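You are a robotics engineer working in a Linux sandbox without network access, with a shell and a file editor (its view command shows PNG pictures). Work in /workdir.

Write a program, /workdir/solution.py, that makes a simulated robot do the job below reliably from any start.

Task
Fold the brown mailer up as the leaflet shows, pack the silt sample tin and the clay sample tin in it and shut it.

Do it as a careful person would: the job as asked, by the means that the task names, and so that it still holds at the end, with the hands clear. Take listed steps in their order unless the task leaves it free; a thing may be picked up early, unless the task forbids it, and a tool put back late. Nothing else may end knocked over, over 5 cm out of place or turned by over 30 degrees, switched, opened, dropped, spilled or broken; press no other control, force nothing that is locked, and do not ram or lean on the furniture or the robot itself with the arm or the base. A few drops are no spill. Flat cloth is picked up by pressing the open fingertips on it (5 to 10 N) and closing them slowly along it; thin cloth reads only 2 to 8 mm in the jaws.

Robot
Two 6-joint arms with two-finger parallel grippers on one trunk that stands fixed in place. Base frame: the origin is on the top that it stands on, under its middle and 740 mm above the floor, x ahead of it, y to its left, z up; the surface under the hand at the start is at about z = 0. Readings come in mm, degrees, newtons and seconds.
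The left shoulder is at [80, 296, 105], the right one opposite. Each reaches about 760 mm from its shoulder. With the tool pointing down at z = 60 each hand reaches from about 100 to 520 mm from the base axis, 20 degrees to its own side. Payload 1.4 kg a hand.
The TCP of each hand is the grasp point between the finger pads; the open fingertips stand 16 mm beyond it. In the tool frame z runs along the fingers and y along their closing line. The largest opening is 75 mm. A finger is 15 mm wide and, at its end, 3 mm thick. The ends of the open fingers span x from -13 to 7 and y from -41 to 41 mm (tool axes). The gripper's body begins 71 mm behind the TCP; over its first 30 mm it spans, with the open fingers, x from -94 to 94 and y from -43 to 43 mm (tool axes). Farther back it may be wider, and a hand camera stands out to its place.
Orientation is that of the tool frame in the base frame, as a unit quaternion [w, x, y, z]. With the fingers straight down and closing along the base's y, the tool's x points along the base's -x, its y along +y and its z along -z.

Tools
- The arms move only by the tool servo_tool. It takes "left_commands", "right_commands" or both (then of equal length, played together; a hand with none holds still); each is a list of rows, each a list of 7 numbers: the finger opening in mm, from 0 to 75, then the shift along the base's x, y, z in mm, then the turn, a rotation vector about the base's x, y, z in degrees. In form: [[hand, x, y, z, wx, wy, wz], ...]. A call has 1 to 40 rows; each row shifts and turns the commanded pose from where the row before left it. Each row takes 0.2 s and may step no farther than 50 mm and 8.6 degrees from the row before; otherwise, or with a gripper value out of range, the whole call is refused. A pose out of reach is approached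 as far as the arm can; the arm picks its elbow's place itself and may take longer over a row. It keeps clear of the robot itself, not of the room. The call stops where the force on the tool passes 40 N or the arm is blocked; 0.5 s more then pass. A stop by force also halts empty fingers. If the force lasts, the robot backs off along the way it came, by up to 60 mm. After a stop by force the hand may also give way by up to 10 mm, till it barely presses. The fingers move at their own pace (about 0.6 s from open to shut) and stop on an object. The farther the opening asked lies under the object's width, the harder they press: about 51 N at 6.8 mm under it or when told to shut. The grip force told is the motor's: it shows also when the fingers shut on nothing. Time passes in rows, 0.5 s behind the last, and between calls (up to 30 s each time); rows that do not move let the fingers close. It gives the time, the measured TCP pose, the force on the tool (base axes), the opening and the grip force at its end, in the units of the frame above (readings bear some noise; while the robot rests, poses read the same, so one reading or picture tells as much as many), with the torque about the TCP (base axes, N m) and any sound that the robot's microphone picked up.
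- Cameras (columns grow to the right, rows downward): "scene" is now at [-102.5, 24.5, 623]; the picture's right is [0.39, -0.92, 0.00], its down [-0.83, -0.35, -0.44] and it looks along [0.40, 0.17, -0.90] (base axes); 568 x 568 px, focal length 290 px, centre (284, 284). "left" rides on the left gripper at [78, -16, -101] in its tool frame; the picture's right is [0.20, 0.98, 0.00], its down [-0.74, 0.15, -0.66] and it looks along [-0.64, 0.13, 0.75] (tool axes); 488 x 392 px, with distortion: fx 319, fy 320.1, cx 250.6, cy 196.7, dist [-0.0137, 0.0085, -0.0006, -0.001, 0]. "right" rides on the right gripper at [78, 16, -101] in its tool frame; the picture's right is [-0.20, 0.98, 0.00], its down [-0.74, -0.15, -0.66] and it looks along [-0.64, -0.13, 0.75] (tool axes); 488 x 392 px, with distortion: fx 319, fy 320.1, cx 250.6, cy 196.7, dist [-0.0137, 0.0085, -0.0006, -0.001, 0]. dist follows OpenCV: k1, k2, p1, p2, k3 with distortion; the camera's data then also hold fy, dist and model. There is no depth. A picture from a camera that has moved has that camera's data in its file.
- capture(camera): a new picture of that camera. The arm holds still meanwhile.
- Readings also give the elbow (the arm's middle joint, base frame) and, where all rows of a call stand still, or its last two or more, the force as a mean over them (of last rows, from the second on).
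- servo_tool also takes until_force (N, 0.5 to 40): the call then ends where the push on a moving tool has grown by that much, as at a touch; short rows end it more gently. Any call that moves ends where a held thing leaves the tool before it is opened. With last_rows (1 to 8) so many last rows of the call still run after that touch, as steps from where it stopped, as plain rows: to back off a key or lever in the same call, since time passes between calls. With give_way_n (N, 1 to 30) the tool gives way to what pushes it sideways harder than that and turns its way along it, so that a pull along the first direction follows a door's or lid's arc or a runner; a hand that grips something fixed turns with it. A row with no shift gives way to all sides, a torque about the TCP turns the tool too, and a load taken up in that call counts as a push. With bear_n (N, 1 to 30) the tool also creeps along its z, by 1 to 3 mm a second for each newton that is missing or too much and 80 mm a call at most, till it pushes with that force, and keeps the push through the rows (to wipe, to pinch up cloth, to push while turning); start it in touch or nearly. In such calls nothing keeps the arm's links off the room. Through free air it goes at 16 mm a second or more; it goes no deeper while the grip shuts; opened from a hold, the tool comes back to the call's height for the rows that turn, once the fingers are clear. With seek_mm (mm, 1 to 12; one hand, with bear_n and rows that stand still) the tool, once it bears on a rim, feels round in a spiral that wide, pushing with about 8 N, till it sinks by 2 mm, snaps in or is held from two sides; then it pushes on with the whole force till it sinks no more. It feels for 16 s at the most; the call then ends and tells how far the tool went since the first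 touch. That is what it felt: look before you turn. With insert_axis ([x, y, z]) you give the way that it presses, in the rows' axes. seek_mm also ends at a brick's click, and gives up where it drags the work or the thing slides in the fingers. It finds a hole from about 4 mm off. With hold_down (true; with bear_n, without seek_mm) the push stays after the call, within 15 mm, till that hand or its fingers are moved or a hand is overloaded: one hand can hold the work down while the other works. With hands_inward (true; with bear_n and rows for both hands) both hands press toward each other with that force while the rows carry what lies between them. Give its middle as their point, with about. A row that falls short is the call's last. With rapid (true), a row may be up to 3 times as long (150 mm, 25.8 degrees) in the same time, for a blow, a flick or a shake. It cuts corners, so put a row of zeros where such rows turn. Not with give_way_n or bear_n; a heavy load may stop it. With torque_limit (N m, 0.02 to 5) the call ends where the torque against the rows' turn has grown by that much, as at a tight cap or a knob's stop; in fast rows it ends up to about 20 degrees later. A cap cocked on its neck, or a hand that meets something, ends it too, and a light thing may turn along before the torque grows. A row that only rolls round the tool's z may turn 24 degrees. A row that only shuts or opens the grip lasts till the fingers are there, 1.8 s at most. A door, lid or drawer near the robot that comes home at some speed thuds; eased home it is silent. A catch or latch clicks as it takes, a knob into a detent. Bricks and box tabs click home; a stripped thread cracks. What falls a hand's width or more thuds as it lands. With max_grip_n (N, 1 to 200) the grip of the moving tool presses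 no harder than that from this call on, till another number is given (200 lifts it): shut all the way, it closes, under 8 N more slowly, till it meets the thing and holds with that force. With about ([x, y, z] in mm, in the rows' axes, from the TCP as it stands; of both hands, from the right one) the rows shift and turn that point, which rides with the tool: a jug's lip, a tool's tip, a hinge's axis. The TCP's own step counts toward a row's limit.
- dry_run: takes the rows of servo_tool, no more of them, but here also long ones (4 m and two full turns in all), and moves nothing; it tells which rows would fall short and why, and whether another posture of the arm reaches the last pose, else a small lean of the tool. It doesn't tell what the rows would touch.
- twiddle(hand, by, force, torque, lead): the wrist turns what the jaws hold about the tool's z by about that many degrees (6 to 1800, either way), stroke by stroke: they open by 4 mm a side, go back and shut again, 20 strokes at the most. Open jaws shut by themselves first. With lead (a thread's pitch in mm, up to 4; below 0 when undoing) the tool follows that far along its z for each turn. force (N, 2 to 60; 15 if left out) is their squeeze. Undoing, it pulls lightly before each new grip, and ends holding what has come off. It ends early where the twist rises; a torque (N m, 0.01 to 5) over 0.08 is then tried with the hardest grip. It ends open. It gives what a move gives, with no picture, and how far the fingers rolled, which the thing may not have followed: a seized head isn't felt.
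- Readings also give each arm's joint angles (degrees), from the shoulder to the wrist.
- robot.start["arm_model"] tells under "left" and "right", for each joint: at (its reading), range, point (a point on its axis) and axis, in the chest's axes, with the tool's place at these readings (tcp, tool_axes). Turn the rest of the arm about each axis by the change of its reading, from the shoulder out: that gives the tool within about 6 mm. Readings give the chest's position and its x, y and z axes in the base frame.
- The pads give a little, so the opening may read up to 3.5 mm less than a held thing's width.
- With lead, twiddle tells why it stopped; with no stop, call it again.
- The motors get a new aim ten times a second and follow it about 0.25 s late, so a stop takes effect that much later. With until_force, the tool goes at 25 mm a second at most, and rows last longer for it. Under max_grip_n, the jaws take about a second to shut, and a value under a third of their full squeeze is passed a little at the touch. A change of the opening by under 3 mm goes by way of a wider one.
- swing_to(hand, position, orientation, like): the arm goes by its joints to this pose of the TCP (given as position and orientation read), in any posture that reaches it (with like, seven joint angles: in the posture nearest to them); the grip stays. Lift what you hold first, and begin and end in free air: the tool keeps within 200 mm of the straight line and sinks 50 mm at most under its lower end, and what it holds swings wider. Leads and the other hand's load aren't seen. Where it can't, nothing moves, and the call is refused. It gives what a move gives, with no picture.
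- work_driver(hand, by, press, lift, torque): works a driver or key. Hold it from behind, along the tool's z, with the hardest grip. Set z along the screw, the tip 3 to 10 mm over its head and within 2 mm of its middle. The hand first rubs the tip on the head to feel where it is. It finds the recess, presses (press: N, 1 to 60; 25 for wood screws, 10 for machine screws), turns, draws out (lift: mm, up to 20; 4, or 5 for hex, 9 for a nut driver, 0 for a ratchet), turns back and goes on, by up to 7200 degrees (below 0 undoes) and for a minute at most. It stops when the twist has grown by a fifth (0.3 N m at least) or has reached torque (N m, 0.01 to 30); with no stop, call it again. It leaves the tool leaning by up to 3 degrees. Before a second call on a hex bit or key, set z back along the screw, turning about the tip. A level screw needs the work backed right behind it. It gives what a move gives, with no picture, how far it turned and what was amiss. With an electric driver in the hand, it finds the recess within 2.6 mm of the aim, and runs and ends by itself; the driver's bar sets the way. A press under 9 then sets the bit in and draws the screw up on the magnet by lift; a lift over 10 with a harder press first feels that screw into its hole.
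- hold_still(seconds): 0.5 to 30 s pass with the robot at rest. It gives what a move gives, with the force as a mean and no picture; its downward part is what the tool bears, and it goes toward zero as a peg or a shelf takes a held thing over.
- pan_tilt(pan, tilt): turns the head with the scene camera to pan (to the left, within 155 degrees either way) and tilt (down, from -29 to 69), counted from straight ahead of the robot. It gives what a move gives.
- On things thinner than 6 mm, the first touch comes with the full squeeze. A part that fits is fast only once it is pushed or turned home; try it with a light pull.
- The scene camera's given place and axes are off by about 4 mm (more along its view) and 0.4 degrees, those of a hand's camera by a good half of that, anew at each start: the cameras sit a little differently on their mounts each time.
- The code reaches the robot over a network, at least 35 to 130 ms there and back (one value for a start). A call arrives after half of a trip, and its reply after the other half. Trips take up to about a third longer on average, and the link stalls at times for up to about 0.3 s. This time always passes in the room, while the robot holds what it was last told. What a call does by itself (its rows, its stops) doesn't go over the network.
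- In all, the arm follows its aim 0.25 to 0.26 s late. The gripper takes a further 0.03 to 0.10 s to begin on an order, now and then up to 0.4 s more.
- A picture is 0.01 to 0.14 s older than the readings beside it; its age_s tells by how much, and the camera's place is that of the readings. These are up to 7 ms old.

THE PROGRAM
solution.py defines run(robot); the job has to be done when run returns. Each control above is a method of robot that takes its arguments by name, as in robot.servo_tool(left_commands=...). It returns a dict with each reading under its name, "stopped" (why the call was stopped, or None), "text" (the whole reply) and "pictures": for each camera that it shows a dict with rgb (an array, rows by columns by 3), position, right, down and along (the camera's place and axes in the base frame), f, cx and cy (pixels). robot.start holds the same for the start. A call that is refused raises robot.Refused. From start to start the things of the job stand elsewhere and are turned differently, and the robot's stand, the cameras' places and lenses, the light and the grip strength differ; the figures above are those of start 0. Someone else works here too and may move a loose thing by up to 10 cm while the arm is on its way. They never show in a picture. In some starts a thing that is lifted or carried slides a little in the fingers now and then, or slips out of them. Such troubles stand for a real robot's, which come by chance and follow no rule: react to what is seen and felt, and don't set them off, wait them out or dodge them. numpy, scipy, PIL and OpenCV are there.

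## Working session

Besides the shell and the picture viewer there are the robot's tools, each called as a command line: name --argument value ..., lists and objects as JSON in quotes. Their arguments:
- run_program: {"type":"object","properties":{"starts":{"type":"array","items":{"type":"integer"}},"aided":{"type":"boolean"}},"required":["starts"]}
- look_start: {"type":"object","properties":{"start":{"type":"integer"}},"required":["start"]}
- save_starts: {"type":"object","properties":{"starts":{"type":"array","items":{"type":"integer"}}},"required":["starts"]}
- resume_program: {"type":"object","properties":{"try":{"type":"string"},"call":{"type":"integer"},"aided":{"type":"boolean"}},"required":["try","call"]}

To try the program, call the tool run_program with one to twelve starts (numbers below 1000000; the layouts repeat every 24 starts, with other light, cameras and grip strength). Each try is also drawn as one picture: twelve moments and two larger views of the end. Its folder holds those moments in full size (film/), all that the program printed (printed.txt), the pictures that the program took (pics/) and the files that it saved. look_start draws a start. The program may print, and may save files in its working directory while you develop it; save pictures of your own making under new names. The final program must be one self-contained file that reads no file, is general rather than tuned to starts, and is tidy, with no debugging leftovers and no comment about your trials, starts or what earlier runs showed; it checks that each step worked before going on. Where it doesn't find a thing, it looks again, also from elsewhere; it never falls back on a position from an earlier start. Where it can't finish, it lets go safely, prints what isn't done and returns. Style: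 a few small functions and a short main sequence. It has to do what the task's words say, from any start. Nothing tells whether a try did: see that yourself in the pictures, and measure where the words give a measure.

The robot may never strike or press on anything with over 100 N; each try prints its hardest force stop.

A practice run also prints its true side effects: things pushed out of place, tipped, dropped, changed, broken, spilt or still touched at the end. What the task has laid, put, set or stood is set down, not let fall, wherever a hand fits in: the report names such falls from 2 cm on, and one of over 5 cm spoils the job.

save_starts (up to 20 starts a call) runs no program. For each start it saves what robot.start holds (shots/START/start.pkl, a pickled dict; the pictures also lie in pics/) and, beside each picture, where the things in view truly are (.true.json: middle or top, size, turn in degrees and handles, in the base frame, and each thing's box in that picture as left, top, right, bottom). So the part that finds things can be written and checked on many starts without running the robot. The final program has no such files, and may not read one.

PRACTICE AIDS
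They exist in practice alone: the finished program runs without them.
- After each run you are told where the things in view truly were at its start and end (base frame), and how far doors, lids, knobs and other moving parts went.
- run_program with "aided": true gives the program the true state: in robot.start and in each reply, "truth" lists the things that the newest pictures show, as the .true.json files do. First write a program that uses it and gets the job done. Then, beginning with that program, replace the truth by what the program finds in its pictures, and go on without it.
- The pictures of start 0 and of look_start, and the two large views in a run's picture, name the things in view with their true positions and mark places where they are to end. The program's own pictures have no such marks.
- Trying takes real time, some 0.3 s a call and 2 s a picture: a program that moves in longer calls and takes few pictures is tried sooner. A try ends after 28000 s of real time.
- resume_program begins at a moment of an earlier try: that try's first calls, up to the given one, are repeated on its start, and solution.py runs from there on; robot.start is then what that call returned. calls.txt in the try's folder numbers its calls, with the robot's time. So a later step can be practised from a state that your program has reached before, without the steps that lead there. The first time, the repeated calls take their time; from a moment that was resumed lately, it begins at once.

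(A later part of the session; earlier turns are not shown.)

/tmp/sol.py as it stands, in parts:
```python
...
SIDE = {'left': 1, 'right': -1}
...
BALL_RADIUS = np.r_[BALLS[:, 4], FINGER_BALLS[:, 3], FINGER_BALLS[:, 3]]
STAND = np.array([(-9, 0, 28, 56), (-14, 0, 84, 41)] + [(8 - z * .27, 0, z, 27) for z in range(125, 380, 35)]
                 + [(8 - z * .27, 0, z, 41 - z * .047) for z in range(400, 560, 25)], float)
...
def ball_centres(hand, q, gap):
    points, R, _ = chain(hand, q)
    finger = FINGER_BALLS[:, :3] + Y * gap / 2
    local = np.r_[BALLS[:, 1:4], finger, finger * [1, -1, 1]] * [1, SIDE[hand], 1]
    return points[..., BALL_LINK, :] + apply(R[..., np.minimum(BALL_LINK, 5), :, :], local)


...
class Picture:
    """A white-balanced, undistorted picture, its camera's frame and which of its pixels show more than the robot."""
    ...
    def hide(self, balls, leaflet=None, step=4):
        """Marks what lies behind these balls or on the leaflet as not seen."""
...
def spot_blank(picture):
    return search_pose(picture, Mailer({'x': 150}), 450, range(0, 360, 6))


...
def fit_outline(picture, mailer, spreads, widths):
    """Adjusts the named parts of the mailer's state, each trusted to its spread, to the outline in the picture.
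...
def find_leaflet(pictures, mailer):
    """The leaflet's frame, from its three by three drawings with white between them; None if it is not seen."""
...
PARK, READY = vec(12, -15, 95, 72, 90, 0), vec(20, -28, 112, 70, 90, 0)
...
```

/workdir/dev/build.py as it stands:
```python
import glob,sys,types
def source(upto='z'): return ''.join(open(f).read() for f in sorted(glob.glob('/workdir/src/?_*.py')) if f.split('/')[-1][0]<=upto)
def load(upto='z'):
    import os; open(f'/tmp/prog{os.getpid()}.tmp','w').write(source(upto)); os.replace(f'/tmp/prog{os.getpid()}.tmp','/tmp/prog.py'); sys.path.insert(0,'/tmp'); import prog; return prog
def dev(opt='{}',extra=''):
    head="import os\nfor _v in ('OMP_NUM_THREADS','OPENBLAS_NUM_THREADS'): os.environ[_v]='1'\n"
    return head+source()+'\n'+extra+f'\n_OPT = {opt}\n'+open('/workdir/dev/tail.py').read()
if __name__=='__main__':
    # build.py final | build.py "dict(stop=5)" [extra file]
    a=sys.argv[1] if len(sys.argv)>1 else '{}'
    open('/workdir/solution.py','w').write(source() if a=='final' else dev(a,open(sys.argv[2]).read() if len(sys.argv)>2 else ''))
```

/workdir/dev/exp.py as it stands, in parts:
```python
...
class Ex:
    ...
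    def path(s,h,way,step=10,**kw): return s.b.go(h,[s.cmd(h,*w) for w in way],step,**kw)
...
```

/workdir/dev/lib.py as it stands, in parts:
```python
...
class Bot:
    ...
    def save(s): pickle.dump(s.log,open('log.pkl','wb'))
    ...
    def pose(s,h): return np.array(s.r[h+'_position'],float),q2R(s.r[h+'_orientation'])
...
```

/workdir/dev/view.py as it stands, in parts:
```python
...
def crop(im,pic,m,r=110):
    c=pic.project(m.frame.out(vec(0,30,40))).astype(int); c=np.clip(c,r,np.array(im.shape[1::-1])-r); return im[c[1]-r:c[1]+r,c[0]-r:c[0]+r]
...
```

```bash
cd /workdir; cat src/e_room.py; cat dev/st.py
```

```text
# ---------------------------------------------------------------- moving about

# Room to keep from the arm's own body, the other arm, the mailer, the table, the tins, the leaflet and the walls.
ROOM_IN_TRANSIT = vec(24, 18, 15, 20, 15, 25, 15)
HARDNESS = vec(2, 2, 1, 1, 1, 1, 2)
ROOM_AT_WORK = vec(6, 8, 3, 5, 8, 12, 3)
PARK, READY = vec(12, -15, 95, 72, 90, 0), vec(20, -28, 112, 70, 90, 0)
IS_FINGER = np.arange(len(BALL_LINK)) >= len(BALLS)
ELBOW_CORNERS = 38 * np.isin(BALL_RADIUS, (50, 42))  # how much farther than its balls the elbow may touch a wall
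HEADROOM = 560
FAR = 999.


def ball_gaps(centres, others, radii):
    squares = (centres ** 2).sum(-1)[..., None] + (others ** 2).sum(-1)[..., None, :]
    return (np.sqrt(np.maximum(squares - 2 * centres @ np.swapaxes(others, -1, -2), 0)) - radii).min(-1)


def body_gaps(centres):
    inner = BALL_LINK <= 1
    near = np.minimum(ball_gaps(centres, centres[..., inner, :], BALL_RADIUS[inner]), ball_gaps(centres, PLATES, 44))
    return np.minimum(np.where(BALL_LINK >= 3, near, FAR), ball_gaps(centres, STAND[:, :3], STAND[:, 3]))


def outwards(hand, points):
    """How far the points are to the hand's side, and half ahead of it."""
    return points @ heading(SIDE[hand] * vec(90, 45)).T


def cheapest_path(nodes, intrusion, tests):
    """From the first posture to the second; legs are tested as they come into question. Also its worst intrusion."""
    lengths = (np.abs(nodes[:, None] - nodes) * [8, 8, 6, 4, 4, 3]).max(2)
    costs, tested = lengths + 60, np.full(lengths.shape, np.nan)
    while True:
        spent = np.isfinite(tested).sum() > tests
        before, path = dijkstra(costs + spent * 1e6 * np.isnan(tested), indices=0, return_predecessors=True)[1], [1]
        while path[0]:
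            path.insert(0, before[path[0]])
        untested = [(a, b) for a, b in zip(path, path[1:]) if np.isnan(tested[a, b])]
        if not untested:
            return tested[path[:-1], path[1:]].max(), nodes[path]
        for a, b in untested:
            tested[a, b] = intrusion(np.linspace(nodes[a], nodes[b], int(lengths[a, b] / 16) + 3)).max()
            costs[a, b] += 150 * tested[a, b]


class Job:
    """What is known of the things on the table, and the motions that keep clear of them."""

    def __init__(self, robot):
        self.rig = Rig(robot)
        self.mailer = self.leaflet = self.leaflet_home = self.table = None
        self.tins = []
        self.span = dict.fromkeys(SIDE, (497, 535))  # how far to each side, and half ahead of it, there is surely no wall
        self.sightings, self.lies, self.barred = [], [], []
        self.clicks_before = {}
        self.refused = {hand: [] for hand in SIDE}  # postures at work that the robot would not take
        self.trail = dict.fromkeys(SIDE, PARK[None])  # postures that each arm has lately come through
        self.random = np.random.default_rng(0)

    def gaps(self, hand, q, opening, alone=False):
        """The centres of the arm's balls, and how far each ball is from each kind of obstacle.

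        Alone, the other arm counts as parked and the mailer as flat."""
        other = OTHER[hand], PARK if alone else self.rig.q(OTHER[hand]), self.rig.gap[OTHER[hand]]
        read, true = ball_centres(hand, q, opening), self.rig.centres(hand, q, opening)
        gaps = np.full((*true.shape[:-1], 7), FAR)
        gaps[..., 0] = np.minimum(body_gaps(read), body_gaps(true) + 5)
        gaps[..., 1] = np.minimum(ball_gaps(read, ball_centres(*other), BALL_RADIUS),
                                  ball_gaps(true, self.rig.centres(*other), BALL_RADIUS) + 5)
        if self.mailer and not alone:
            gaps[..., 2] = self.mailer.distance(true)
        gaps[..., 3] = true[..., 2]
        if self.tins:
            gaps[..., 4] = ball_gaps(true, np.array(self.tins) + Z * 8, TIN_RADIUS + 2)
        if self.leaflet:
            gaps[..., 5] = leaflet_distance(self.leaflet, true)
        gaps[..., 6] = np.minimum((self.span[hand] - outwards(hand, true)).min(-1) - ELBOW_CORNERS, HEADROOM - true[..., 2])
        gaps[..., BALL_LINK == 0, :] = FAR
        return true, gaps - BALL_RADIUS[:, None]

    def ease(self, hand, tips, axes, opening=0, alone=False):
        """How much room the arm has to spare at these places; the fingers may touch what they work on."""
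        q = self.rig.posture_for(hand, tips, axes)
        ease = np.min([3 * spare(q) - 6, *(np.abs(q - other).max(-1) - 16 for other in self.refused[hand])], 0)
        reached = ease > 0
        if reached.any():
            gaps = self.gaps(hand, q[reached], opening, alone)[1] - ROOM_AT_WORK
            gaps[:, IS_FINGER, 2:5] = FAR
            ease[reached] = np.minimum(ease[reached], gaps.min((1, 2)))
        return ease

    def best_of(self, options, alone=False):
        """Of options (hand, cost, equally many waypoints), the hand and waypoints with most room; None if none fits."""
        scored = []
        for hand in {option[0] for option in options}:
            own = [option for option in options if option[0] == hand]
            tips, axes = (np.array([[getattr(way, part) for way in ways] for *_, ways in own]) for part in ('tip', 'axes'))
            ease = self.ease(hand, tips, axes, own[0][2][0].gap, alone).min(1)
            scored += [(min(room, 25) - cost, hand, ways) for room, (_, cost, ways) in zip(ease, own) if room > 0]
        return max(scored, key=lambda s: s[0])[1:] if scored else None

    def vias(self, hand, start, goal, count):
        """Postures through which the arm might get round things."""
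        vias = []
        for q in (start, goal):
            tool = tool_frame(hand, q)
            shifts = (Z * 45, Z * 100, tool.R[:, 2] * -60, *heading(np.arange(0, 360, 60)) * 90 + Z * 30)
            vias += [posture(hand, tool.p + shift, tool.R) for shift in shifts]
            vias += [np.r_[READY[:4], q[4:]]]
        for along in (0, .5, 1):
            q = start + along * (goal - start)
            vias += [q + (READY - q) * [0, back, back, back, 0, 0] for back in (.3, .6, 1)]
        q = start + self.random.uniform(-.5, 1.5, (count, 1)).clip(0, 1) * (goal - start)
        far = self.random.random((count, 1)) ** 2
        q += (READY - q) * far * self.random.random((count, 6))
        vias = np.r_[vias, q + self.random.normal(size=(count, 6)) * [18, 12, 12, 20, 20, 30] * (.3 + far)]
        limit = np.maximum(np.abs(tool_frame(hand, np.array([start, goal])).p).max(0) + 20, (400, 400, 380))
        return vias[(spare(vias) > 4) & (np.abs(tool_frame(hand, vias).p) < limit).all(1)]

    def route(self, hand, goal, opening, blocked):
        """The postures of a short way to the goal that keeps clear of everything, and of the blocked postures."""
        start = self.rig.q(hand)
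        end_centres, end_gaps = self.gaps(hand, np.array([start, goal]), opening)

        def intrusion(q):
            centres, gaps = self.gaps(hand, q, opening)
            away = norm(centres[:, None] - end_centres)[..., None]
            wanted = np.minimum(ROOM_IN_TRANSIT, (end_gaps - 1.5 + .15 * away).min(1))
            return np.max([((wanted - gaps) * HARDNESS).max((1, 2)), 5 * (min(4, spare(start), spare(goal)) - spare(q)),
                           *(16 - np.abs(q - other).max(1) for other in blocked)], 0).clip(0)
        worst, path = FAR, np.array([start, goal])
        for count in (40, 80, 160, 240, 320):
            near = self.random.choice(path, count // 2) + self.random.normal(0, 6, (count // 2, 6))
            vias = np.r_[path[1:-1], near, self.vias(hand, start, goal, count)]
            found = cheapest_path(np.r_[[start, goal], vias[intrusion(vias) < 3]], intrusion, 3 * count)
            worst, path = min((worst, path), found, key=lambda f: f[0])
            if worst < 3:
                return path
        back = cheapest_path(np.r_[[start, goal, PARK], self.trail[hand]], intrusion, 200)
        worst, path = min((worst, path), back, key=lambda f: f[0])
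        return path if worst < 12 else None

    def travel(self, hand, goal, gap=None):
        gap = self.rig.gap[hand] if gap is None or self.rig.holds_tin(hand) else gap
        opening, blocked = max(gap, self.rig.opening(hand)), []
        while spare(goal) > -2 and len(blocked) < 4:
            path = self.route(hand, goal, opening, blocked)
            if path is None:
                break
            rows = joint_rows(hand, path, gap, lambda q: self.gaps(hand, q, opening)[1][..., HARDNESS > 1].min((1, 2)) < 26)
            blocked.append(self.rig.first_blocked(hand, rows))
            if blocked[-1] is None:
                self.trail[hand] = np.r_[path[::-1], self.trail[hand]][:20]
                return self.rig.play({hand: rows})
        raise NoWay(f'no free way is found for the {hand} arm')

    def reach(self, hand, way):
        self.travel(hand, self.rig.posture_for(hand, way.tip, way.axes), way.gap)

    def can_follow(self, hand, ways):
        """Asks the robot whether the arm would get through these waypoints."""
        blocked = self.rig.first_blocked(hand, [(self.rig.command(hand, way), way.gap) for way in ways])
        self.refused[hand] += [] if blocked is None else [blocked]
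        return blocked is None

    def park(self, *hands):
        for hand in hands:
            places = np.array([PARK, READY, READY + [-15, -12, 10, 0, 0, 0]])
            room = np.minimum(self.gaps(hand, places, 75)[1].min((1, 2)), 40)
            goal = places[room.argmax()]
            if np.abs(goal - self.rig.q(hand)).max() > 1:
                self.travel(hand, goal)
            self.rig.realign(hand)

    def picture(self, camera):
        return self.rig.picture(camera, self.leaflet)[0]

    def look(self, **angles):
        """Finds where the mailer is now, and which of the given angles each named panel is at."""
        picture = self.picture('scene')

        def fitted(mailer):
            for name, tried in angles.items():
                mailer = search_angle(picture, mailer, name, tried)
            free = {'x': 10, 'y': 10, 'yaw': 5, **({'back': 4} if mailer['back'] > 10 else {})}
            return fit_outline(picture, mailer, free, (6, 4, 3, 2))
        mailer, _, share = fitted(self.mailer)
        if share < .7:
            other, _, other_share = fitted(search_pose(picture, self.mailer, 150, range(-40, 41, 5)))
            if other_share > share + .15 and agreement(picture, other)[0] > agreement(picture, mailer)[0]:
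                mailer, share = other, other_share
        if share < .5:
            raise Trouble('the mailer is not made out')
        self.mailer = mailer if 'back' in angles else mailer.but({'back': self.mailer['back']})
        return share

    def placed(self, hand, ways):
        """The right hand's waypoints in the mailer's frame, made this hand's in the base frame."""
        return [way.of(hand).placed(self.mailer.frame) for way in ways]

    def approach(self, hand, way):
        """Reaches a waypoint in the mailer's frame, and goes after the mailer if it is then seen elsewhere."""
        for _ in range(4):
            aimed, = self.placed(hand, [way])
            self.reach(hand, aimed)
            self.look()
            if norm(self.placed(hand, [way])[0].tip - aimed.tip) < 6:
                return
        raise Trouble('the mailer is not seen to stay in one place')

    def stroke(self, hand, ways, shift=0, **options):
        self.rig.follow(hand, [way.moved(shift) for way in self.placed(hand, ways)], **options)

    def lift(self, hand, height=45):
        here = self.rig.here(hand)
        self.rig.follow(hand, [here.moved(Z * 5, step=15), here.moved(Z * height, step=25)])

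    def let_go(self, hand, gap=40):
        here = self.rig.here(hand)
        self.rig.follow(hand, [replace(here, step=15), replace(here, gap=gap, stay=.4),
                               here.moved(Z * 40 - here.axes[:, 2] * 30, gap=gap, step=15)])


import sys,pickle,types,os,glob; sys.path.insert(0,'/workdir/dev'); os.environ['OMP_NUM_THREADS']=os.environ['OPENBLAS_NUM_THREADS']='1'
import build, numpy as np
def module():
    M=types.ModuleType('sol'); sys.modules['sol']=M; src=build.dev('{}'); open('/tmp/sol.py','w').write(src); exec(compile(src,'/tmp/sol.py','exec'),M.__dict__); return M
S=module()
def job(run,k):
    d=pickle.load(open(glob.glob(f'/workdir/runs/{run}*/states.pkl')[0],'rb'))[k]; j=S._restore(None,d); S._D.job=j; return j
def log(run): return pickle.load(open(glob.glob(f'/workdir/runs/{run}*/log.pkl')[0],'rb'))
```

```bash
cd /workdir/runs/099_start157; python3 -c "
from PIL import Image, ImageDraw
names='123 132 138 147 152 162 167 176 179 187 190 202 215 228 240 288 296 299 307 312 386 395 400 462 470 475 487 499 511 523'.split()
W=Image.new('RGB',(6*300,5*260))
for i,n in enumerate(names):
    im=Image.open(f'pics/{n}_scene.png').crop((134,130,434,390)); ImageDraw.Draw(im).text((3,3),n,fill='yellow'); W.paste(im,(i%6*300,i//6*260))
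W.save('/tmp/m.png')"; sed -n 170,232p calls.txt | tr '\n' ';'
```

```text
170 261.3 s servo_tool;171 262.3 s servo_tool;172 263.3 s servo_tool;173 264.4 s servo_tool;174 265.4 s servo_tool;175 266.5 s servo_tool;176 267.9 s servo_tool;177 268.9 s dry_run;178 269.9 s servo_tool;179 270.0 s capture;180 271.2 s servo_tool;181 272.5 s servo_tool;182 273.5 s servo_tool;183 274.5 s servo_tool;184 275.6 s servo_tool;185 276.6 s servo_tool;186 277.6 s servo_tool;187 278.7 s servo_tool;188 280.1 s servo_tool;189 281.1 s dry_run;190 285.0 s servo_tool;191 285.1 s capture;192 286.3 s servo_tool;193 287.7 s servo_tool;194 288.8 s servo_tool;195 289.8 s servo_tool;196 290.8 s servo_tool;197 291.6 s servo_tool;198 292.5 s servo_tool;199 293.3 s servo_tool;200 294.8 s servo_tool;201 295.8 s dry_run;202 301.0 s servo_tool;203 301.1 s capture;204 302.3 s servo_tool;205 303.6 s servo_tool;206 304.6 s servo_tool;207 305.7 s servo_tool;208 306.7 s servo_tool;209 307.7 s servo_tool;210 308.8 s servo_tool;211 309.8 s servo_tool;212 311.2 s servo_tool;213 312.3 s dry_run;214 313.1 s servo_tool;215 313.2 s capture;216 314.4 s servo_tool;217 315.7 s servo_tool;218 316.7 s servo_tool;219 317.8 s servo_tool;220 318.8 s servo_tool;221 319.8 s servo_tool;222 320.9 s servo_tool;223 321.9 s servo_tool;224 323.3 s servo_tool;225 324.3 s dry_run;226 325.1 s servo_tool;227 325.3 s capture;228 326.5 s servo_tool;229 327.7 s servo_tool;230 328.8 s servo_tool;231 329.8 s servo_tool;232 330.8 s servo_tool;
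```

View /tmp/m.png

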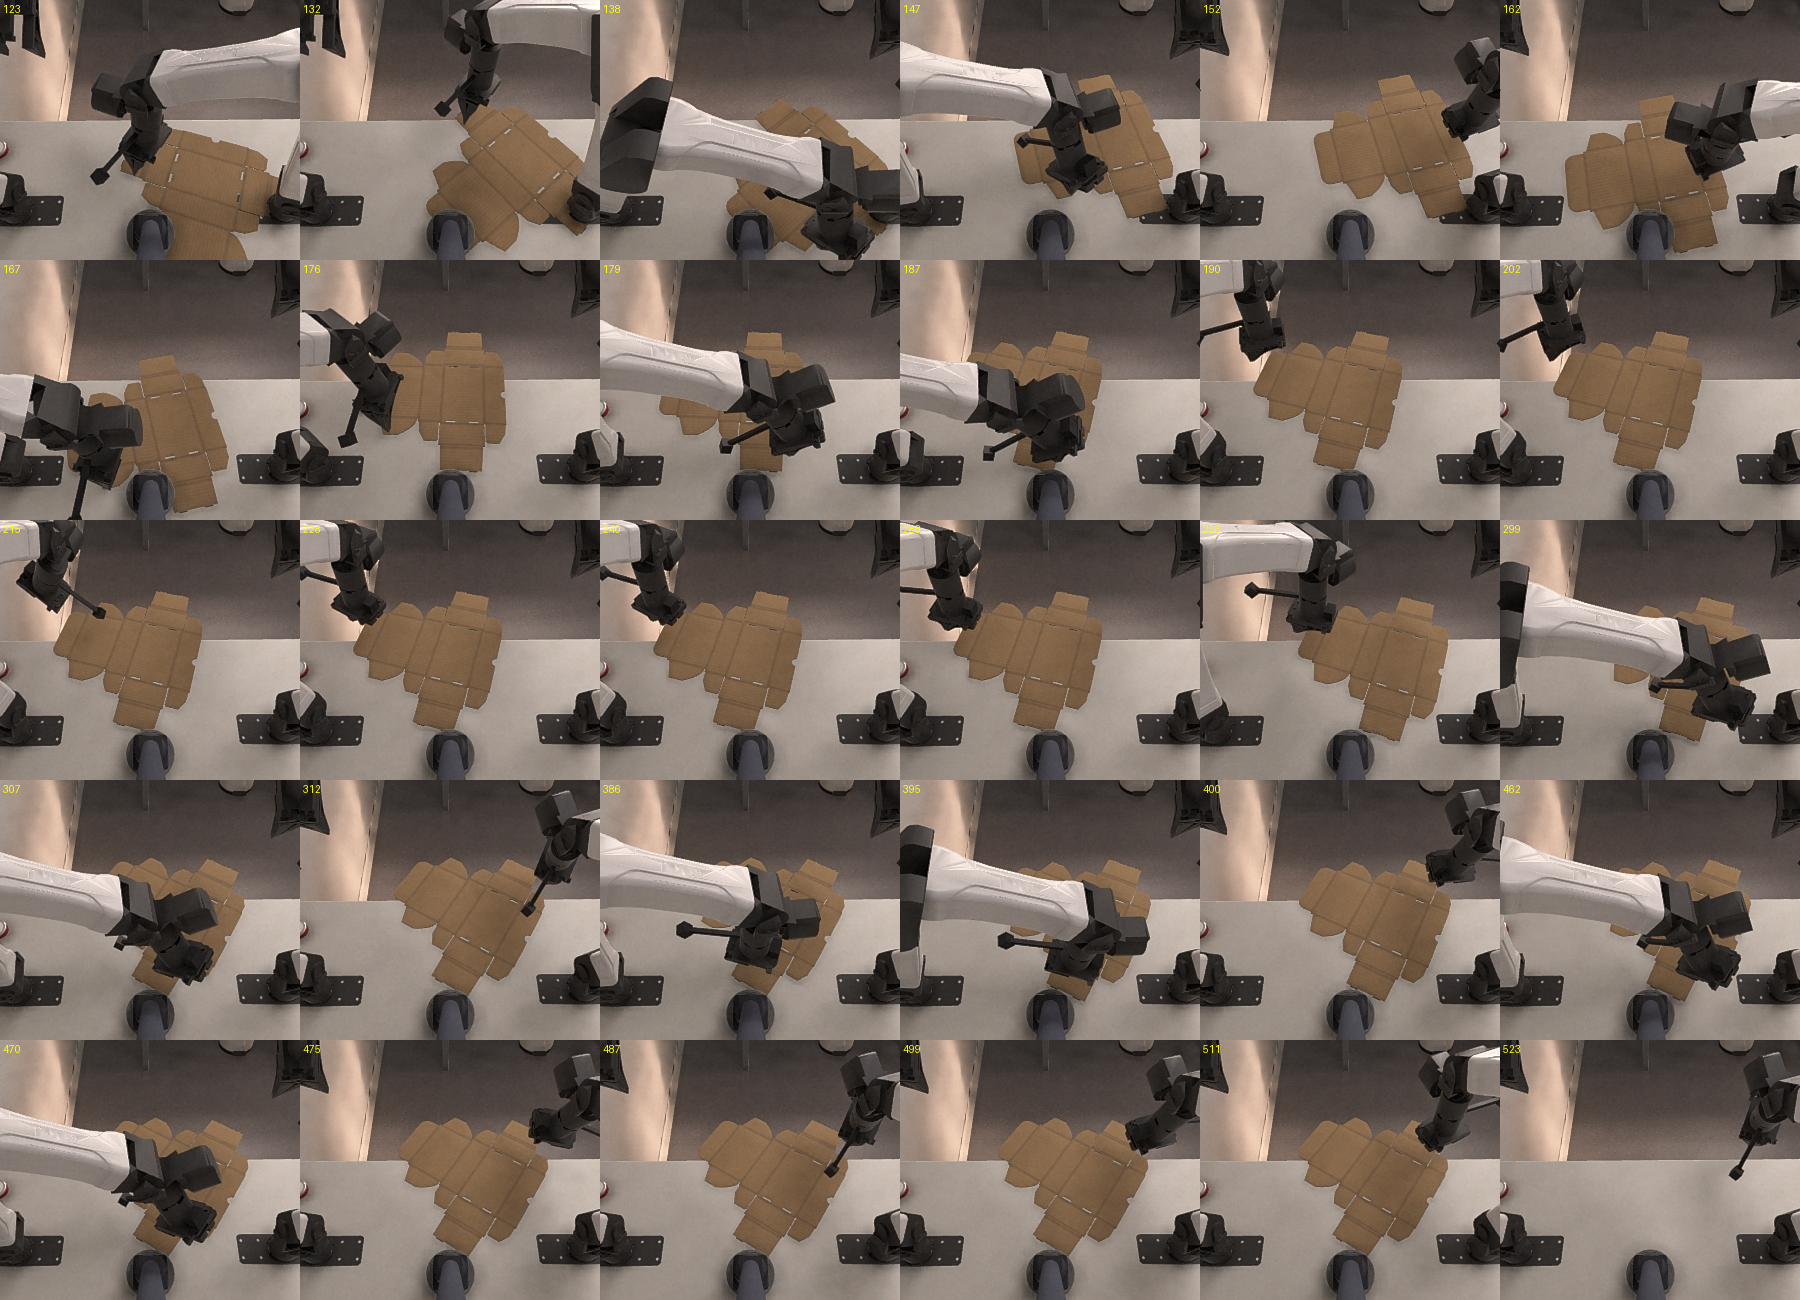

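```bash
cd /workdir; cat src/d_rig.py
```

```text
# ---------------------------------------------------------------- the robot

@dataclass
class Way:
    """A waypoint: the place between the fingertips, the tool's axes, the opening, the force to push with,
    the length of the steps that lead there and the seconds to stay."""
    tip: np.ndarray
    axes: np.ndarray
    gap: float = 0
    push: tuple = (0, 0, 0)
    step: float = 6
    stay: float = 0

    def placed(self, frame):
        return replace(self, tip=frame.out(self.tip), axes=frame.R @ self.axes, push=frame.R @ self.push)

    def moved(self, shift, **changes):
        return replace(self, tip=self.tip + shift, **changes)

    def of(self, hand):
        """The right hand's waypoint, mirrored if it is for the left."""
        if hand == 'right':
            return self
        flip = np.diag([-1., 1, 1])
        return replace(self, tip=flip @ self.tip, axes=flip @ self.axes * [1, -1, 1], push=flip @ self.push)


def between(start, end, gap, step):
    """Rows (frame, opening) that lead straight from one frame to another."""
    turn = to_rotvec(end.R @ start.R.T)
    count = max(1, int(np.ceil(max(norm(end.p - start.p) / step, norm(turn) / 7))))
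    return [(Frame(start.p + (end.p - start.p) * k, from_rotvec(turn * k) @ start.R), gap)
            for k in np.arange(1, count + 1) / count]


def steps_from(last, rows):
    """Rows (frame, opening) as the shifts and turns that the robot takes."""
    frames = [last] + [frame for frame, _ in rows]
    return [np.r_[gap, b.p - a.p, to_rotvec(b.R @ a.R.T)].tolist() for a, (b, gap) in zip(frames, rows)]


def joint_rows(hand, postures, gap, is_tight):
    """Rows that lead by the joints from the first of these postures through the others, at half speed where it is tight."""
    rows = []
    for start, end in zip(postures, postures[1:]):
        for count in range(1, 200):
            tool = tool_frame(hand, np.linspace(start, end, count + 1))
            turns = to_rotvec(tool.R[1:] @ tool.R[:-1].transpose(0, 2, 1))
            if norm(np.diff(tool.p, axis=0)).max() < 38 and norm(turns).max() < 8.2:
                break
        q = np.linspace(start, end, 2 * count + 1)[1:]
        tool = tool_frame(hand, q[is_tight(q) | (np.arange(len(q)) % 2 == 1)])
        rows += rows[-1:] + [(Frame(p, R), gap) for p, R in zip(tool.p, tool.R)]
    return rows


class Rig:
    """The robot as it truly stands and moves. Postures are joint angles as they are commanded and read."""

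    def __init__(self, robot):
        self.robot, self.reading = robot, robot.start
        self.errors = {'left': ARM_ERROR_MEAN, 'right': ARM_ERROR_MEAN, 'scene': np.zeros(6)}
        self.sent = {hand: self.read(hand) for hand in SIDE}
        self.gap = dict.fromkeys(SIDE, 75.)
        self.lenses = {hand: Picture(robot.start['pictures'][hand]) for hand in SIDE}
        self.mounts = {hand: self.read(hand).inverse() @ self.lenses[hand].camera for hand in SIDE}
        self.astray = set(SIDE)  # hands whose command is known only from a reading
        self.touches = []  # hand, its reading and the true height of its fingertips
        self.clicks = 0

    def call(self, name, **arguments):
        reply = getattr(self.robot, name)(**arguments)
        if 'clock' in reply:
            self.reading = reply
        self.clicks += reply['text'].count('click')
        return reply

    def read(self, hand):
        return Frame(vec(*self.reading[f'{hand}_position']),
                     Rotation.from_quat(np.roll(self.reading[f'{hand}_orientation'], -1)).as_matrix())

    def opening(self, hand):
        return self.reading[f'{hand}_finger_gap']

    def holds_tin(self, hand):
        return self.gap[hand] == 0 and self.opening(hand) > 35

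    def holds_card(self, hand):
        return .8 < self.opening(hand) < 8

    def q(self, hand):
        return posture(hand, self.sent[hand].p, self.sent[hand].R)

    def here(self, hand):
        """The waypoint at which the hand truly is."""
        tool = true_tool(hand, self.read(hand), self.errors[hand])
        return Way(tool.out(TIP), tool.R, self.gap[hand])

    def centres(self, hand, q, gap):
        errors = self.errors[hand]
        return stand_error(hand, errors).out(ball_centres(hand, q + joint_errors(hand, q, errors), gap))

    def posture_for(self, hand, tip, axes):
        stand = stand_error(hand, self.errors[hand])
        q = true = posture(hand, stand.into(tip - axes @ TIP), stand.R.T @ axes)
        for _ in range(2):
            q = true - joint_errors(hand, q, self.errors[hand])
        return q

    def command(self, hand, way):
        """The frame to send, which lies beyond the waypoint by as much as the joints give under the push."""
        q = self.posture_for(hand, way.tip, way.axes)
        if spare(q) < -2:
            raise Trouble(f'the {hand} hand cannot reach there')
        points, R, axes = chain(hand, q)
        torques = np.cross(axes, points[6] + R[5] @ TIP - points[:6]) @ way.push / 1000
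        return tool_frame(hand, q + np.degrees(torques / STIFFNESS))

    def force(self, hand):
        """What the fingertips push with."""
        return -vec(*self.reading[f'{hand}_wrist_force'])

    def play(self, rows, **options):
        """Sends rows (frame, opening) by hand; a hand with fewer stays at its last. False if a touch ended them."""
        while any(rows.values()):
            count = min(40, max(map(len, rows.values())))
            meant = {hand: (rows.get(hand, []) + (rows.get(hand) or [(self.sent[hand], self.gap[hand])])[-1:] * count)
                     for hand in SIDE}
            commands = {f'{hand}_commands': steps_from(self.sent[hand], meant[hand][:count]) for hand in rows}
            for hand in rows:
                self.sent[hand], self.gap[hand] = meant[hand][count - 1]
            reply = self.call('servo_tool', **commands, **options)
            stop = reply['stopped']
            if not stop and 'as far as the arm can' not in reply['text']:
                rows = {hand: part[count:] for hand, part in rows.items() if part[count:]}
                continue
            for hand in SIDE if stop else rows:
                self.sent[hand] = self.read(hand)
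                self.astray.add(hand)
            if stop and 'held thing' in stop:
                done = int(re.search(r'row (\d+)', stop)[1])
                rows = {hand: between(self.sent[hand], *meant[hand][done - 1], 10) + rows.get(hand, [])[done:]
                        for hand in SIDE}
            elif stop and options:
                return False
            else:
                raise Trouble(stop or 'an arm fell short')
        return True

    def follow(self, hand, ways, **options):
        rows, last = [], self.sent[hand]
        for way in ways:
            frame = self.command(hand, way)
            rows += between(last, frame, way.gap, way.step)
            last = frame
            if way.stay < 2:
                rows += rows[-1:] * round(way.stay / .2)
            else:
                self.play({hand: rows})
                self.call('hold_still', seconds=way.stay)
                rows = []
        return self.play({hand: rows}, **options)

    def first_blocked(self, hand, rows):
        """The posture of the first row that the robot says it would not get to; None if it gets to all."""
        rows = rows[::-(len(rows) // 40 + 1)][::-1]
        text = self.call('dry_run', **{f'{hand}_commands': steps_from(self.sent[hand], rows)})['text']
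        for row in re.findall(r'\(row (\d+)', text):
            frame, _ = rows[int(row) - 1]
            return posture(hand, frame.p, frame.R)

    def realign(self, hand):
        """In free air: makes the command known again."""
        if hand in self.astray:
            frame = self.sent[hand]
            self.call('swing_to', hand=hand, position=frame.p.tolist(), like=self.reading[f'{hand}_joint angles'],
                      orientation=np.roll(Rotation.from_matrix(frame.R).as_quat(), 1).tolist())
            self.astray.remove(hand)

    def land(self, hand, way):
        """Feels for the surface at the waypoint and learns from its height. Gives the shift that takes the waypoint onto it."""
        way = replace(way, push=(0, 0, 0))
        above = way.moved(Z * 17, step=15)
        self.follow(hand, [above])
        drift = (above.tip - self.here(hand).tip) * [.7, .7, 0]
        along, idle = way.axes[:, 2], self.force(hand)
        for height in (11, 6, 1.5, -3, -6, -9, -12):
            self.follow(hand, [way.moved(drift + (Z if height > 0 else -along) * height, step=3)])
            push = (self.force(hand) - idle) @ along
            if push > (7 if height > 0 else 4):
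                surface = way.tip[2] - .05 * push
                high = self.here(hand).tip[2] - surface
                self.touches.append((hand, self.read(hand), surface))
                self.errors[hand] = self.errors[hand] - high / 2 * ARM_HEIGHT_ERROR
                return drift + Z * high / 2
            if height > 5:
                idle = self.force(hand)
        self.follow(hand, [way.moved(Z * 45, step=15)])
        raise NoWay('no surface is felt under the fingertips')

    def pin(self, hand, way):
        """Presses the fingertips on the card with the waypoint's force."""
        way = way.moved(self.land(hand, way) + Z * 1.5)
        for _ in range(5):
            self.follow(hand, [way])
            missing = self.force(hand)[2] - way.push[2]
            if missing < 3:
                return
            way = replace(way, tip=np.r_[self.here(hand).tip[:2], way.tip[2] - missing / 4])

    def picture(self, camera, leaflet=None, data=None):
        """A picture with the camera's true frame, and the frame that was read."""
        picture = Picture(data or self.call('capture', camera=camera)['pictures'][camera])
        read = picture.camera
        picture.camera = true_camera(camera, read, camera in SIDE and self.read(camera), self.errors)
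        arms = [np.c_[self.centres(hand, posture(hand, self.read(hand).p, self.read(hand).R), self.opening(hand)),
                      BALL_RADIUS * 1.1 + 4] for hand in SIDE]
        picture.hide(np.concatenate([*arms, STAND]), leaflet)
        return picture, read
```

```bash
cd /workdir; cat src/c_vision.py; cat runs/099_start157/pics/013_scene.json; ls dev
```

```text
# ---------------------------------------------------------------- pictures

class Picture:
    """A white-balanced, undistorted picture, its camera's frame and which of its pixels show more than the robot."""

    def __init__(self, data):
        self.K = np.array([(data['f'], 0, data['cx']), (0, data.get('fy', data['f']), data['cy']), (0, 0, 1)])
        self.camera = Frame(vec(*data['position']), np.column_stack([data[k] for k in ('right', 'down', 'along')]))
        rgb = data['rgb'].astype(np.float32)
        if 'dist' in data:
            rgb = cv2.undistort(rgb, self.K, np.array(data['dist']))
        smooth = cv2.blur(rgb, (5, 5)).reshape(-1, 3)
        pale = smooth[smooth.max(1) < 252]
        pale = pale[pale[:, 2] >= np.percentile(pale[:, 2], 90)]
        self.rgb = rgb = cv2.GaussianBlur(rgb, (0, 0), .7) / np.median(pale, 0)
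        self.warmth = rgb[..., 0] - rgb[..., 2]
        self.brown = np.clip((self.warmth / (rgb.sum(2) + .15) - .075) * 25, -1, 1)
        self.clear = cv2.erode((rgb.sum(2) > 0).astype(np.float32), np.ones((5, 5)), borderValue=0)

    def project(self, points, camera=None):
        local = (camera or self.camera).into(points) @ self.K.T
        return local[..., :2] / np.maximum(local[..., 2:], 1)

    def rays(self, pixels):
        rays = np.insert(pixels, 2, 1, axis=-1) @ (self.camera.R @ np.linalg.inv(self.K)).T
        return rays / norm(rays)[..., None]

    def on_plane(self, pixels, z):
        rays = self.rays(pixels)
        return self.camera.p + rays * (z - self.camera.p[2]) / np.minimum(rays[..., 2:], -1e-3)

    @staticmethod
    def sample(layer, pixels):
        return map_coordinates(layer, [pixels[..., 1], pixels[..., 0]], order=1)

    def hide(self, balls, leaflet=None, step=4):
        """Marks what lies behind these balls or on the leaflet as not seen."""
        height, width = self.clear.shape
        rays = self.rays(np.dstack(np.meshgrid(np.arange(1.5, width, step), np.arange(1.5, height, step))))
        offsets = balls[:, :3] - self.camera.p
        apart = norm(offsets) > balls[:, 3] + 15
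        hidden = (rays @ offsets[apart].T > np.sqrt(norm(offsets[apart]) ** 2 - balls[apart, 3] ** 2)).any(2)
        if leaflet:
            sheet = leaflet @ SHEET
            eye, towards = sheet.into(self.camera.p), rays @ sheet.R
            depth = -eye[2] / np.where(np.abs(towards[..., 2]) < 1e-6, 1e-6, towards[..., 2])
            spot = eye + towards * depth[..., None]
            hidden |= (depth > 0) & (np.abs(spot[..., 0]) < 205) & (np.abs(spot[..., 1] - 150) < 148)
        self.clear *= cv2.resize((~hidden).astype(np.float32), (width, height), interpolation=cv2.INTER_NEAREST)


def silhouette(shape, faces):
    """Fills panels given as the pixels of their two faces."""
    mask = np.zeros(shape, np.uint8)
    for corners in faces:
        cv2.fillConvexPoly(mask, cv2.convexHull(np.round(corners.reshape(-1, 2) * 8).astype(np.int32)), 1, shift=3)
    return mask.astype(np.float32)


def covered(picture, mailer):
    return silhouette(picture.clear.shape, [picture.project(s) for s in mailer.solids()])


def agreement(picture, mailer):
    """How many more pixels within the mailer's silhouette are brown than not, and how many are seen."""
    seen = covered(picture, mailer) * picture.clear
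    return (seen * picture.brown).sum(), seen.sum()


def search_pose(picture, mailer, reach, turns, cell=3):
    """The mailer shifted by up to reach and turned by one of the turns so that it covers the brown best."""
    size, pad = 300 // cell, reach // cell
    steps = np.arange(-size - pad, size + pad + 1) * cell
    ground = mailer.frame.p * [1, 1, 0] + np.dstack([*np.meshgrid(steps, steps), np.full((len(steps),) * 2, CARD)])
    evidence = picture.sample(picture.brown * picture.clear, picture.project(ground))
    best = None
    for turn in turns:
        shadows = [picture.on_plane(picture.project(s), CARD) - mailer.frame.p
                   for s in mailer.but({'yaw': mailer['yaw'] + turn}).solids()]
        inside = silhouette((2 * size + 1,) * 2, [s[..., :2] / cell + size for s in shadows])
        template = 1.7 * inside - .7 * cv2.dilate(inside, np.ones((15, 15)))
        _, score, _, (i, j) = cv2.minMaxLoc(cv2.matchTemplate(evidence, template, cv2.TM_CCORR))
        if best is None or score > best[0]:
            best = score, {'x': mailer['x'] + (i - pad) * cell, 'y': mailer['y'] + (j - pad) * cell,
                           'yaw': wrap(mailer['yaw'] + turn)}
    return mailer.but(best[1])


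def spot_blank(picture):
    return search_pose(picture, Mailer({'x': 150}), 450, range(0, 360, 6))


def search_angle(picture, mailer, name, angles):
    """The mailer with this panel at the angle that agrees best; a tie goes to the angle that was expected."""
    tried = [mailer.but({name: angle}) for angle in (mailer[name], *angles)]
    return max(tried, key=lambda m: agreement(picture, m)[0] - .3 * abs(m[name] - mailer[name]))


@dataclass
class Edges:
    """Points of the blank's outline, and the places and directions in which a picture shows them."""
    points: np.ndarray
    panels: np.ndarray
    pixels: np.ndarray
    normals: np.ndarray
    expected: int

    def misses(self, picture, mailer, camera=None):
        return ((picture.project(mailer.place(self.points, self.panels), camera) - self.pixels) * self.normals).sum(1)


def outline_samples(picture, mailer):
    """The edge points on the silhouette: their numbers, places in the blank, pixels and outward normals."""
    under, over, ahead = (mailer.place(EDGE_POINT + d, EDGE_PANEL) for d in (0, Z * CARD, EDGE_ALONG))
    raised = under[:, 2] > 10
    under, over, ahead = map(picture.project, (under, over, ahead))
    normals = (ahead - under) @ [(0, 1), (-1, 0)] / (norm(ahead - under)[:, None] + 1e-9)
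    mask = covered(picture, mailer)
    middle, beside = (under + over) / 2, normals * (2.5 + norm(over - under)[:, None] / 2)
    sides = picture.sample(mask, middle - beside) - picture.sample(mask, middle + beside)
    normals *= np.sign(sides)[:, None]
    # Near the table a cut edge lies in shade, so there the brown ends with the face that is turned to the camera.
    facing = np.array([frame.into(picture.camera.p)[2] > 0 for frame in mailer.panels.values()])[EDGE_PANEL]
    top = np.where(raised, ((over - under) * normals).sum(1) > 0, facing)[:, None]
    outer = np.abs(sides) > .7
    return EDGE_PANEL[outer], (EDGE_POINT + top * Z * CARD)[outer], np.where(top, over, under)[outer], normals[outer]


def match_edges(picture, mailer, width):
    """Looks across the silhouette's outline, by width pixels each way, for the step from brown to not brown."""
    panels, points, pixels, normals = outline_samples(picture, mailer)
    steps = np.arange(-width - 1, width + 1.1, .5)
    across = pixels[:, None] + normals[:, None] * steps[:, None]
    in_view = picture.sample(picture.clear, across).min(1) > .5
    warmth = picture.sample(picture.warmth, across)
    drop = warmth[:, :-4] - warmth[:, 4:]
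    row, k = np.arange(len(drop)), drop[:, 1:-1].argmax(1) + 1
    before, peak, after = drop[row, k - 1], drop[row, k], drop[row, k + 1]
    offset = steps[k + 2] + .5 * np.clip(.5 * (before - after) / np.minimum(before - 2 * peak + after, -1e-6), -1, 1)
    pixels = pixels + normals * offset[:, None]
    beyond = 2 + CARD * picture.K[0, 0] / norm(mailer.frame.p - picture.camera.p)
    found = in_view & (peak > .03) & (picture.sample(picture.brown, pixels + normals * beyond) < 0)
    found &= picture.sample(picture.brown, pixels - normals * 2.5) > 0
    return Edges(points[found], panels[found], pixels[found], normals[found], in_view.sum())


def fit_outline(picture, mailer, spreads, widths):
    """Adjusts the named parts of the mailer's state, each trusted to its spread, to the outline in the picture.

    Gives the mailer, its edges and the share of the outline in view that was found where it should be."""
    def varied(x):
        return mailer.but({name: mailer[name] + spread * k for (name, spread), k in zip(spreads.items(), x)})

    def costs(x):
        misses = edges.misses(picture, varied(x)) / scale
        tamed = 2 * np.sqrt(1 + misses ** 2) - 2 if width > 4 else np.log1p(misses ** 2)
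        return np.r_[scale * np.sign(misses) * np.sqrt(tamed), x]
    x = np.zeros(len(spreads))
    for width in widths:
        edges, scale = match_edges(picture, varied(x), width), max(.6, width / 6)
        x = least_squares(costs, x, max_nfev=12).x
    fitted = varied(x)
    return fitted, edges, (np.abs(edges.misses(picture, fitted)) < 1.5).sum() / max(edges.expected, 30)


def find_leaflet(pictures, mailer):
    """The leaflet's frame, from its three by three drawings with white between them; None if it is not seen."""
    def spots(columns, rows):
        return SHEET.out(np.array([(a, b, 0.) for a in columns for b in rows]))
    drawn, blank = spots((-150, -110, -20, 20, 110, 150), (58, 138, 218)), spots((-66, 66), (58, 138, 218))
    blank = np.r_[blank, spots((-130, 0, 130), (8, 270)), spots((-165, -35, 95), (168,)), spots((-200, 200), (58, 138))]
    points, weights = np.r_[drawn, blank], np.r_[[1] * len(drawn), [-1] * len(blank)]
    inks = []
    for picture in pictures:
        seen = picture.clear * (1 - covered(picture, mailer))
        inks.append(cv2.GaussianBlur(np.clip(picture.warmth / (picture.rgb.sum(2) + .15) / .04 - 1, -1, 1) * seen, (0, 0), 1.5))

    def best(middle, shifts, turns):
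        feet = middle + np.array([(a, b, 0) for a in shifts for b in shifts])
        found = []
        for turn in turns:
            R = rot(Z, turn)
            places = feet[:, None] + points @ R.T
            scores = np.mean([picture.sample(ink, picture.project(places)) for picture, ink in zip(pictures, inks)], 0) @ weights
            scores[(feet - pictures[0].camera.p) @ R[:, 1] < 0] = 0
            found.append((scores.max(), turn, feet[scores.argmax()]))
        return max(found, key=lambda f: f[0])
    _, turn, foot = best(vec(100, 0, 0), np.arange(-540, 541, 15), range(0, 360, 6))
    score, turn, foot = best(foot, np.arange(-18, 19, 3), turn + np.arange(-6, 7))
    return Frame(foot, rot(Z, turn)) if score > 12 else None


def find_tins(picture):
    """The feet of the tins in view. From above, a tin is a pale disc with dark lettering that stands out from its shade."""
    light = np.log(picture.rgb.min(2).clip(0) + .1)
    tops = np.dstack([*np.mgrid[-300:700:3, -750:750:3], np.full((334, 500), TIN_HEIGHT)])
    pixels, radius = picture.project(tops), np.hypot(*np.mgrid[-30:31:3, -30:31:3])
    text, label, rim, shade = (np.float32(ring / ring.sum()) for ring in (
        radius < 11, np.abs(radius - 16) < 3, np.abs(radius - 22) < 2, np.abs(radius - 26) < 3))
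    likeness = np.pad(np.max([cv2.matchTemplate(picture.sample(light, pixels), template, cv2.TM_CCOEFF_NORMED)
                              for template in (label - shade, 2 * label - text - rim)], 0), 10)
    peaks = (likeness == cv2.dilate(likeness, np.ones((13, 13)))) & (likeness > .2)
    peaks &= cv2.blur(picture.sample(picture.clear, pixels), (11, 11)) > .7
    peaks &= picture.camera.p[2] - TIN_HEIGHT > .45 * norm(tops - picture.camera.p)
    shifts = np.array([(a, b, 0) for a in range(-6, 7) for b in range(-6, 7)])
    spokes = heading(np.arange(0, 360, 15))[:, None] * np.arange(27)[:, None]
    found = []
    for top in tops[peaks][np.argsort(-likeness[peaks])[:30]]:
        polar = picture.sample(light, picture.project(top + shifts[:, None, None] + spokes))
        roundness = np.tanh((polar[..., 16:24] - polar[..., 19:27]) / .1).mean(1).max(1)
        best = roundness.argmax()
        if roundness[best] > .6 and polar[best, :, 14:20].max(1).mean() - polar[best, :, :11].mean() > .05:
            found.append((roundness[best], (top + shifts[best]) * [1., 1, 0]))
    return [foot for _, foot in sorted(found, key=lambda f: -f[0])]


# ---------------------------------------------------------------- calibration

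@dataclass
class Sighting:
    """The flat blank's edges in one picture, with the camera's and tool's frames as they were read."""
    camera: str
    picture: Picture
    camera_read: Frame
    tool_read: Frame
    edges: Edges
    lie: int


def true_camera(camera, camera_read, tool_read, errors):
    if camera not in SIDE:
        return camera_read @ nudged(errors[camera])
    mount = tool_read.inverse() @ camera_read
    return true_tool(camera, tool_read, errors[camera]) @ mount @ nudged(errors[camera][15:])


def blank_edges(picture, mailer):
    """The flat blank's edges in a picture whose camera may be some centimetres and degrees off; None if unsure."""
    mailer = search_pose(picture, mailer, 48, range(-8, 9, 2))
    free = {'x': 30, 'y': 30, 'z': 20, 'pitch': 6, 'roll': 6, 'yaw': 6}
    fitted, edges, share = fit_outline(picture, mailer, free, (18, 12, 8, 5, 3, 3))
    good = np.abs(edges.misses(picture, fitted)) < 1.5
    if share > .6 and good.sum() > 40:
        return Edges(edges.points[good], edges.panels[good], edges.pixels[good], edges.normals[good], edges.expected)


def calibrate(sightings, lies, touches):
    """The errors of both arms and of the head's camera that explain the touches and the sightings of the blank as it lay."""
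    def unpack(x):
        errors = {hand: ARM_ERROR_MEAN + ARM_ERROR_SPREAD * part for hand, part in zip(SIDE, x[:42].reshape(2, -1))}
        errors['scene'] = HEAD_ERROR_SPREAD * x[42:48]
        return errors, [lie.but({k: lie[k] + 10 * d for k, d in zip(('x', 'y', 'yaw'), part)})
                        for lie, part in zip(lies, x[48:].reshape(-1, 3))]

    def view_misses(x):
        errors, blanks = unpack(x)
        return [s.edges.misses(s.picture, blanks[s.lie], true_camera(s.camera, s.camera_read, s.tool_read, errors))
                / np.sqrt(len(s.edges.pixels)) for s in sightings]

    def touch_misses(x):
        errors = unpack(x)[0]
        return [(true_tool(hand, reading, errors[hand]).out(TIP)[2] - height) / 2 for hand, reading, height in touches]
    x = np.zeros(48 + 3 * len(lies))
    while True:
        x = least_squares(lambda x: np.concatenate([x / 2.5, touch_misses(x), *view_misses(x)]), x, ftol=1e-3).x
        rms = [norm(misses) for misses in view_misses(x)]
        if max(rms) < 3:
            return unpack(x)
        del sightings[int(np.argmax(rms))]


{"position": [-97.6, -0.1, 622.9], "right": [-0.0006, -1.0, 0.0], "down": [-0.8993, 0.0006, -0.4373], "along": [0.4373, -0.0003, -0.8993], "f": 273.7, "cx": 284.0, "cy": 284.0, "age_s": 0.045}__pycache__
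at.py
body.py
build.py
cal.py
cam.py
card.py
coll.pkl
coll.py
design.py
e1.py
e2.py
e3.py
earopt.py
earopt2.py
earopt3.py
earopt4.py
earopt5.py
earopt6.py
ed.py
errfit.py
exp.py
fix96.py
flat.py
hist.py
jumps.py
kin.py
lands.pkl
lay24.py
leaf24.pkl
leaft.py
lf1.py
lf2.py
lib.py
mock.py
mock2.py
mont.py
off.py
probe_extra.py
pushfit.py
pushsim.py
pushsim2.py
rec.py
s1.py
s10.py
s11.py
s12.py
s13.py
s14.py
s15.py
s2.py
s3.py
s4.py
s5.py
s6.py
s7.py
s8.py
s9.py
scan.py
short.py
st.py
states.py
t1.py
t2.py
t3.py
t4.py
t5.py
t6.py
t7.py
t8.py
t9.py
tail.py
th18.pkl
tinset.py
topc.py
topmap.py
tt.py
view.py
wg.py
wg2.py
wl.py
```

```bash
cd /workdir/dev; cat > tabset.py <<'E'
import st,json,glob,os,pickle,sys; S=st.S
from sol import *
from PIL import Image
def load(p):
    d=json.load(open(p[:-4]+'.json')); d['rgb']=np.array(Image.open(p).convert('RGB')); return d
out={}
if os.path.exists('tabset.pkl'): out=pickle.load(open('tabset.pkl','rb'))
for run in sorted(glob.glob('/workdir/runs/09[0-9]_*')+glob.glob('/workdir/runs/1*')):
    name=os.path.basename(run)
    if name in out: continue
    ps=sorted(glob.glob(run+'/pics/*_scene.png'))
    if len(ps)<5: continue
    ds=[load(p) for p in ps[1:4]]
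    if abs(ds[2]['along'][1])>.02 or ds[0]['along'][1]>-.1: print('skip',name); continue
    pics=[Picture(d) for d in ds]
    arms=np.concatenate([np.c_[ball_centres(h,PARK,75),BALL_RADIUS*1.1+14] for h in SIDE]+[STAND])
    for p in pics: p.hide(arms)
    m=spot_blank(pics[2]); m=fit_outline(pics[2],m,{'x':10,'y':10,'yaw':5},(6,4,3,2))[0]
    lf=find_leaflet(pics,m)
    out[name]=(ps[1:4],tuple(m.pose),lf and (lf.p,lf.R)); print(name,m.pose.round(),flush=True)
pickle.dump(out,open('tabset.pkl','wb'))
E
time python3 tabset.py | tail -70
```

```text
skip 090_start88
091_start100 [152. 119. 104.]
091_start101 [ 244. -339.  -75.]
091_start103 [154. 102. -87.]
091_start104 [152. 154.  83.]
091_start105 [159. 147.  99.]
091_start109 [ 140. -133.   73.]
091_start115 [151.  73. 102.]
091_start117 [ 285. -302.  -80.]
091_start118 [ 236. -367.  -23.]
091_start97 [148. 121. 117.]
091_start98 [ 152. -137. -103.]
091_start99 [143. 121.  98.]
skip 092_start100
skip 093_start100
skip 094_start100
095_start120 [145. 157. -89.]
095_start123 [134. 124.  98.]
095_start125 [ 254. -350.  -75.]
095_start126 [ 124.  130. -111.]
095_start128 [154. 154.  84.]
095_start129 [152. 145.  99.]
095_start131 [ 121. -128. -105.]
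095_start133 [ 145. -134.   72.]
095_start136 [122. 110. -95.]
095_start141 [ 282. -308.  -79.]
095_start142 [ 234. -367.  -23.]
098_start144 [134. 147. -89.]
098_start145 [153. 125. 117.]
098_start146 [ 154. -138. -103.]
098_start147 [138. 119.  99.]
098_start148 [158. 126. 102.]
098_start149 [ 252. -351.  -75.]
098_start150 [ 134.  132. -110.]
098_start151 [149. 105. -87.]
098_start152 [151. 150.  83.]
098_start155 [ 129. -128. -105.]
098_start163 [138.  79. 103.]
098_start166 [ 233. -369.  -23.]
099_start153 [157. 152.  98.]
099_start154 [ 150. -112.  -81.]
099_start156 [148. -67. -87.]
099_start157 [ 144. -135.   73.]
099_start158 [ 176.  148. -113.]
099_start159 [185. -94. -54.]
099_start160 [124. 105. -95.]
099_start161 [ 126. -134.  -87.]
099_start165 [ 285. -307.  -80.]
099_start175 [150. 109. -86.]
099_start187 [146.  69. 103.]
099_start190 [ 237. -366.  -24.]
real	1m46.930s
user	1m46.556s
sys	0m0.200s
```

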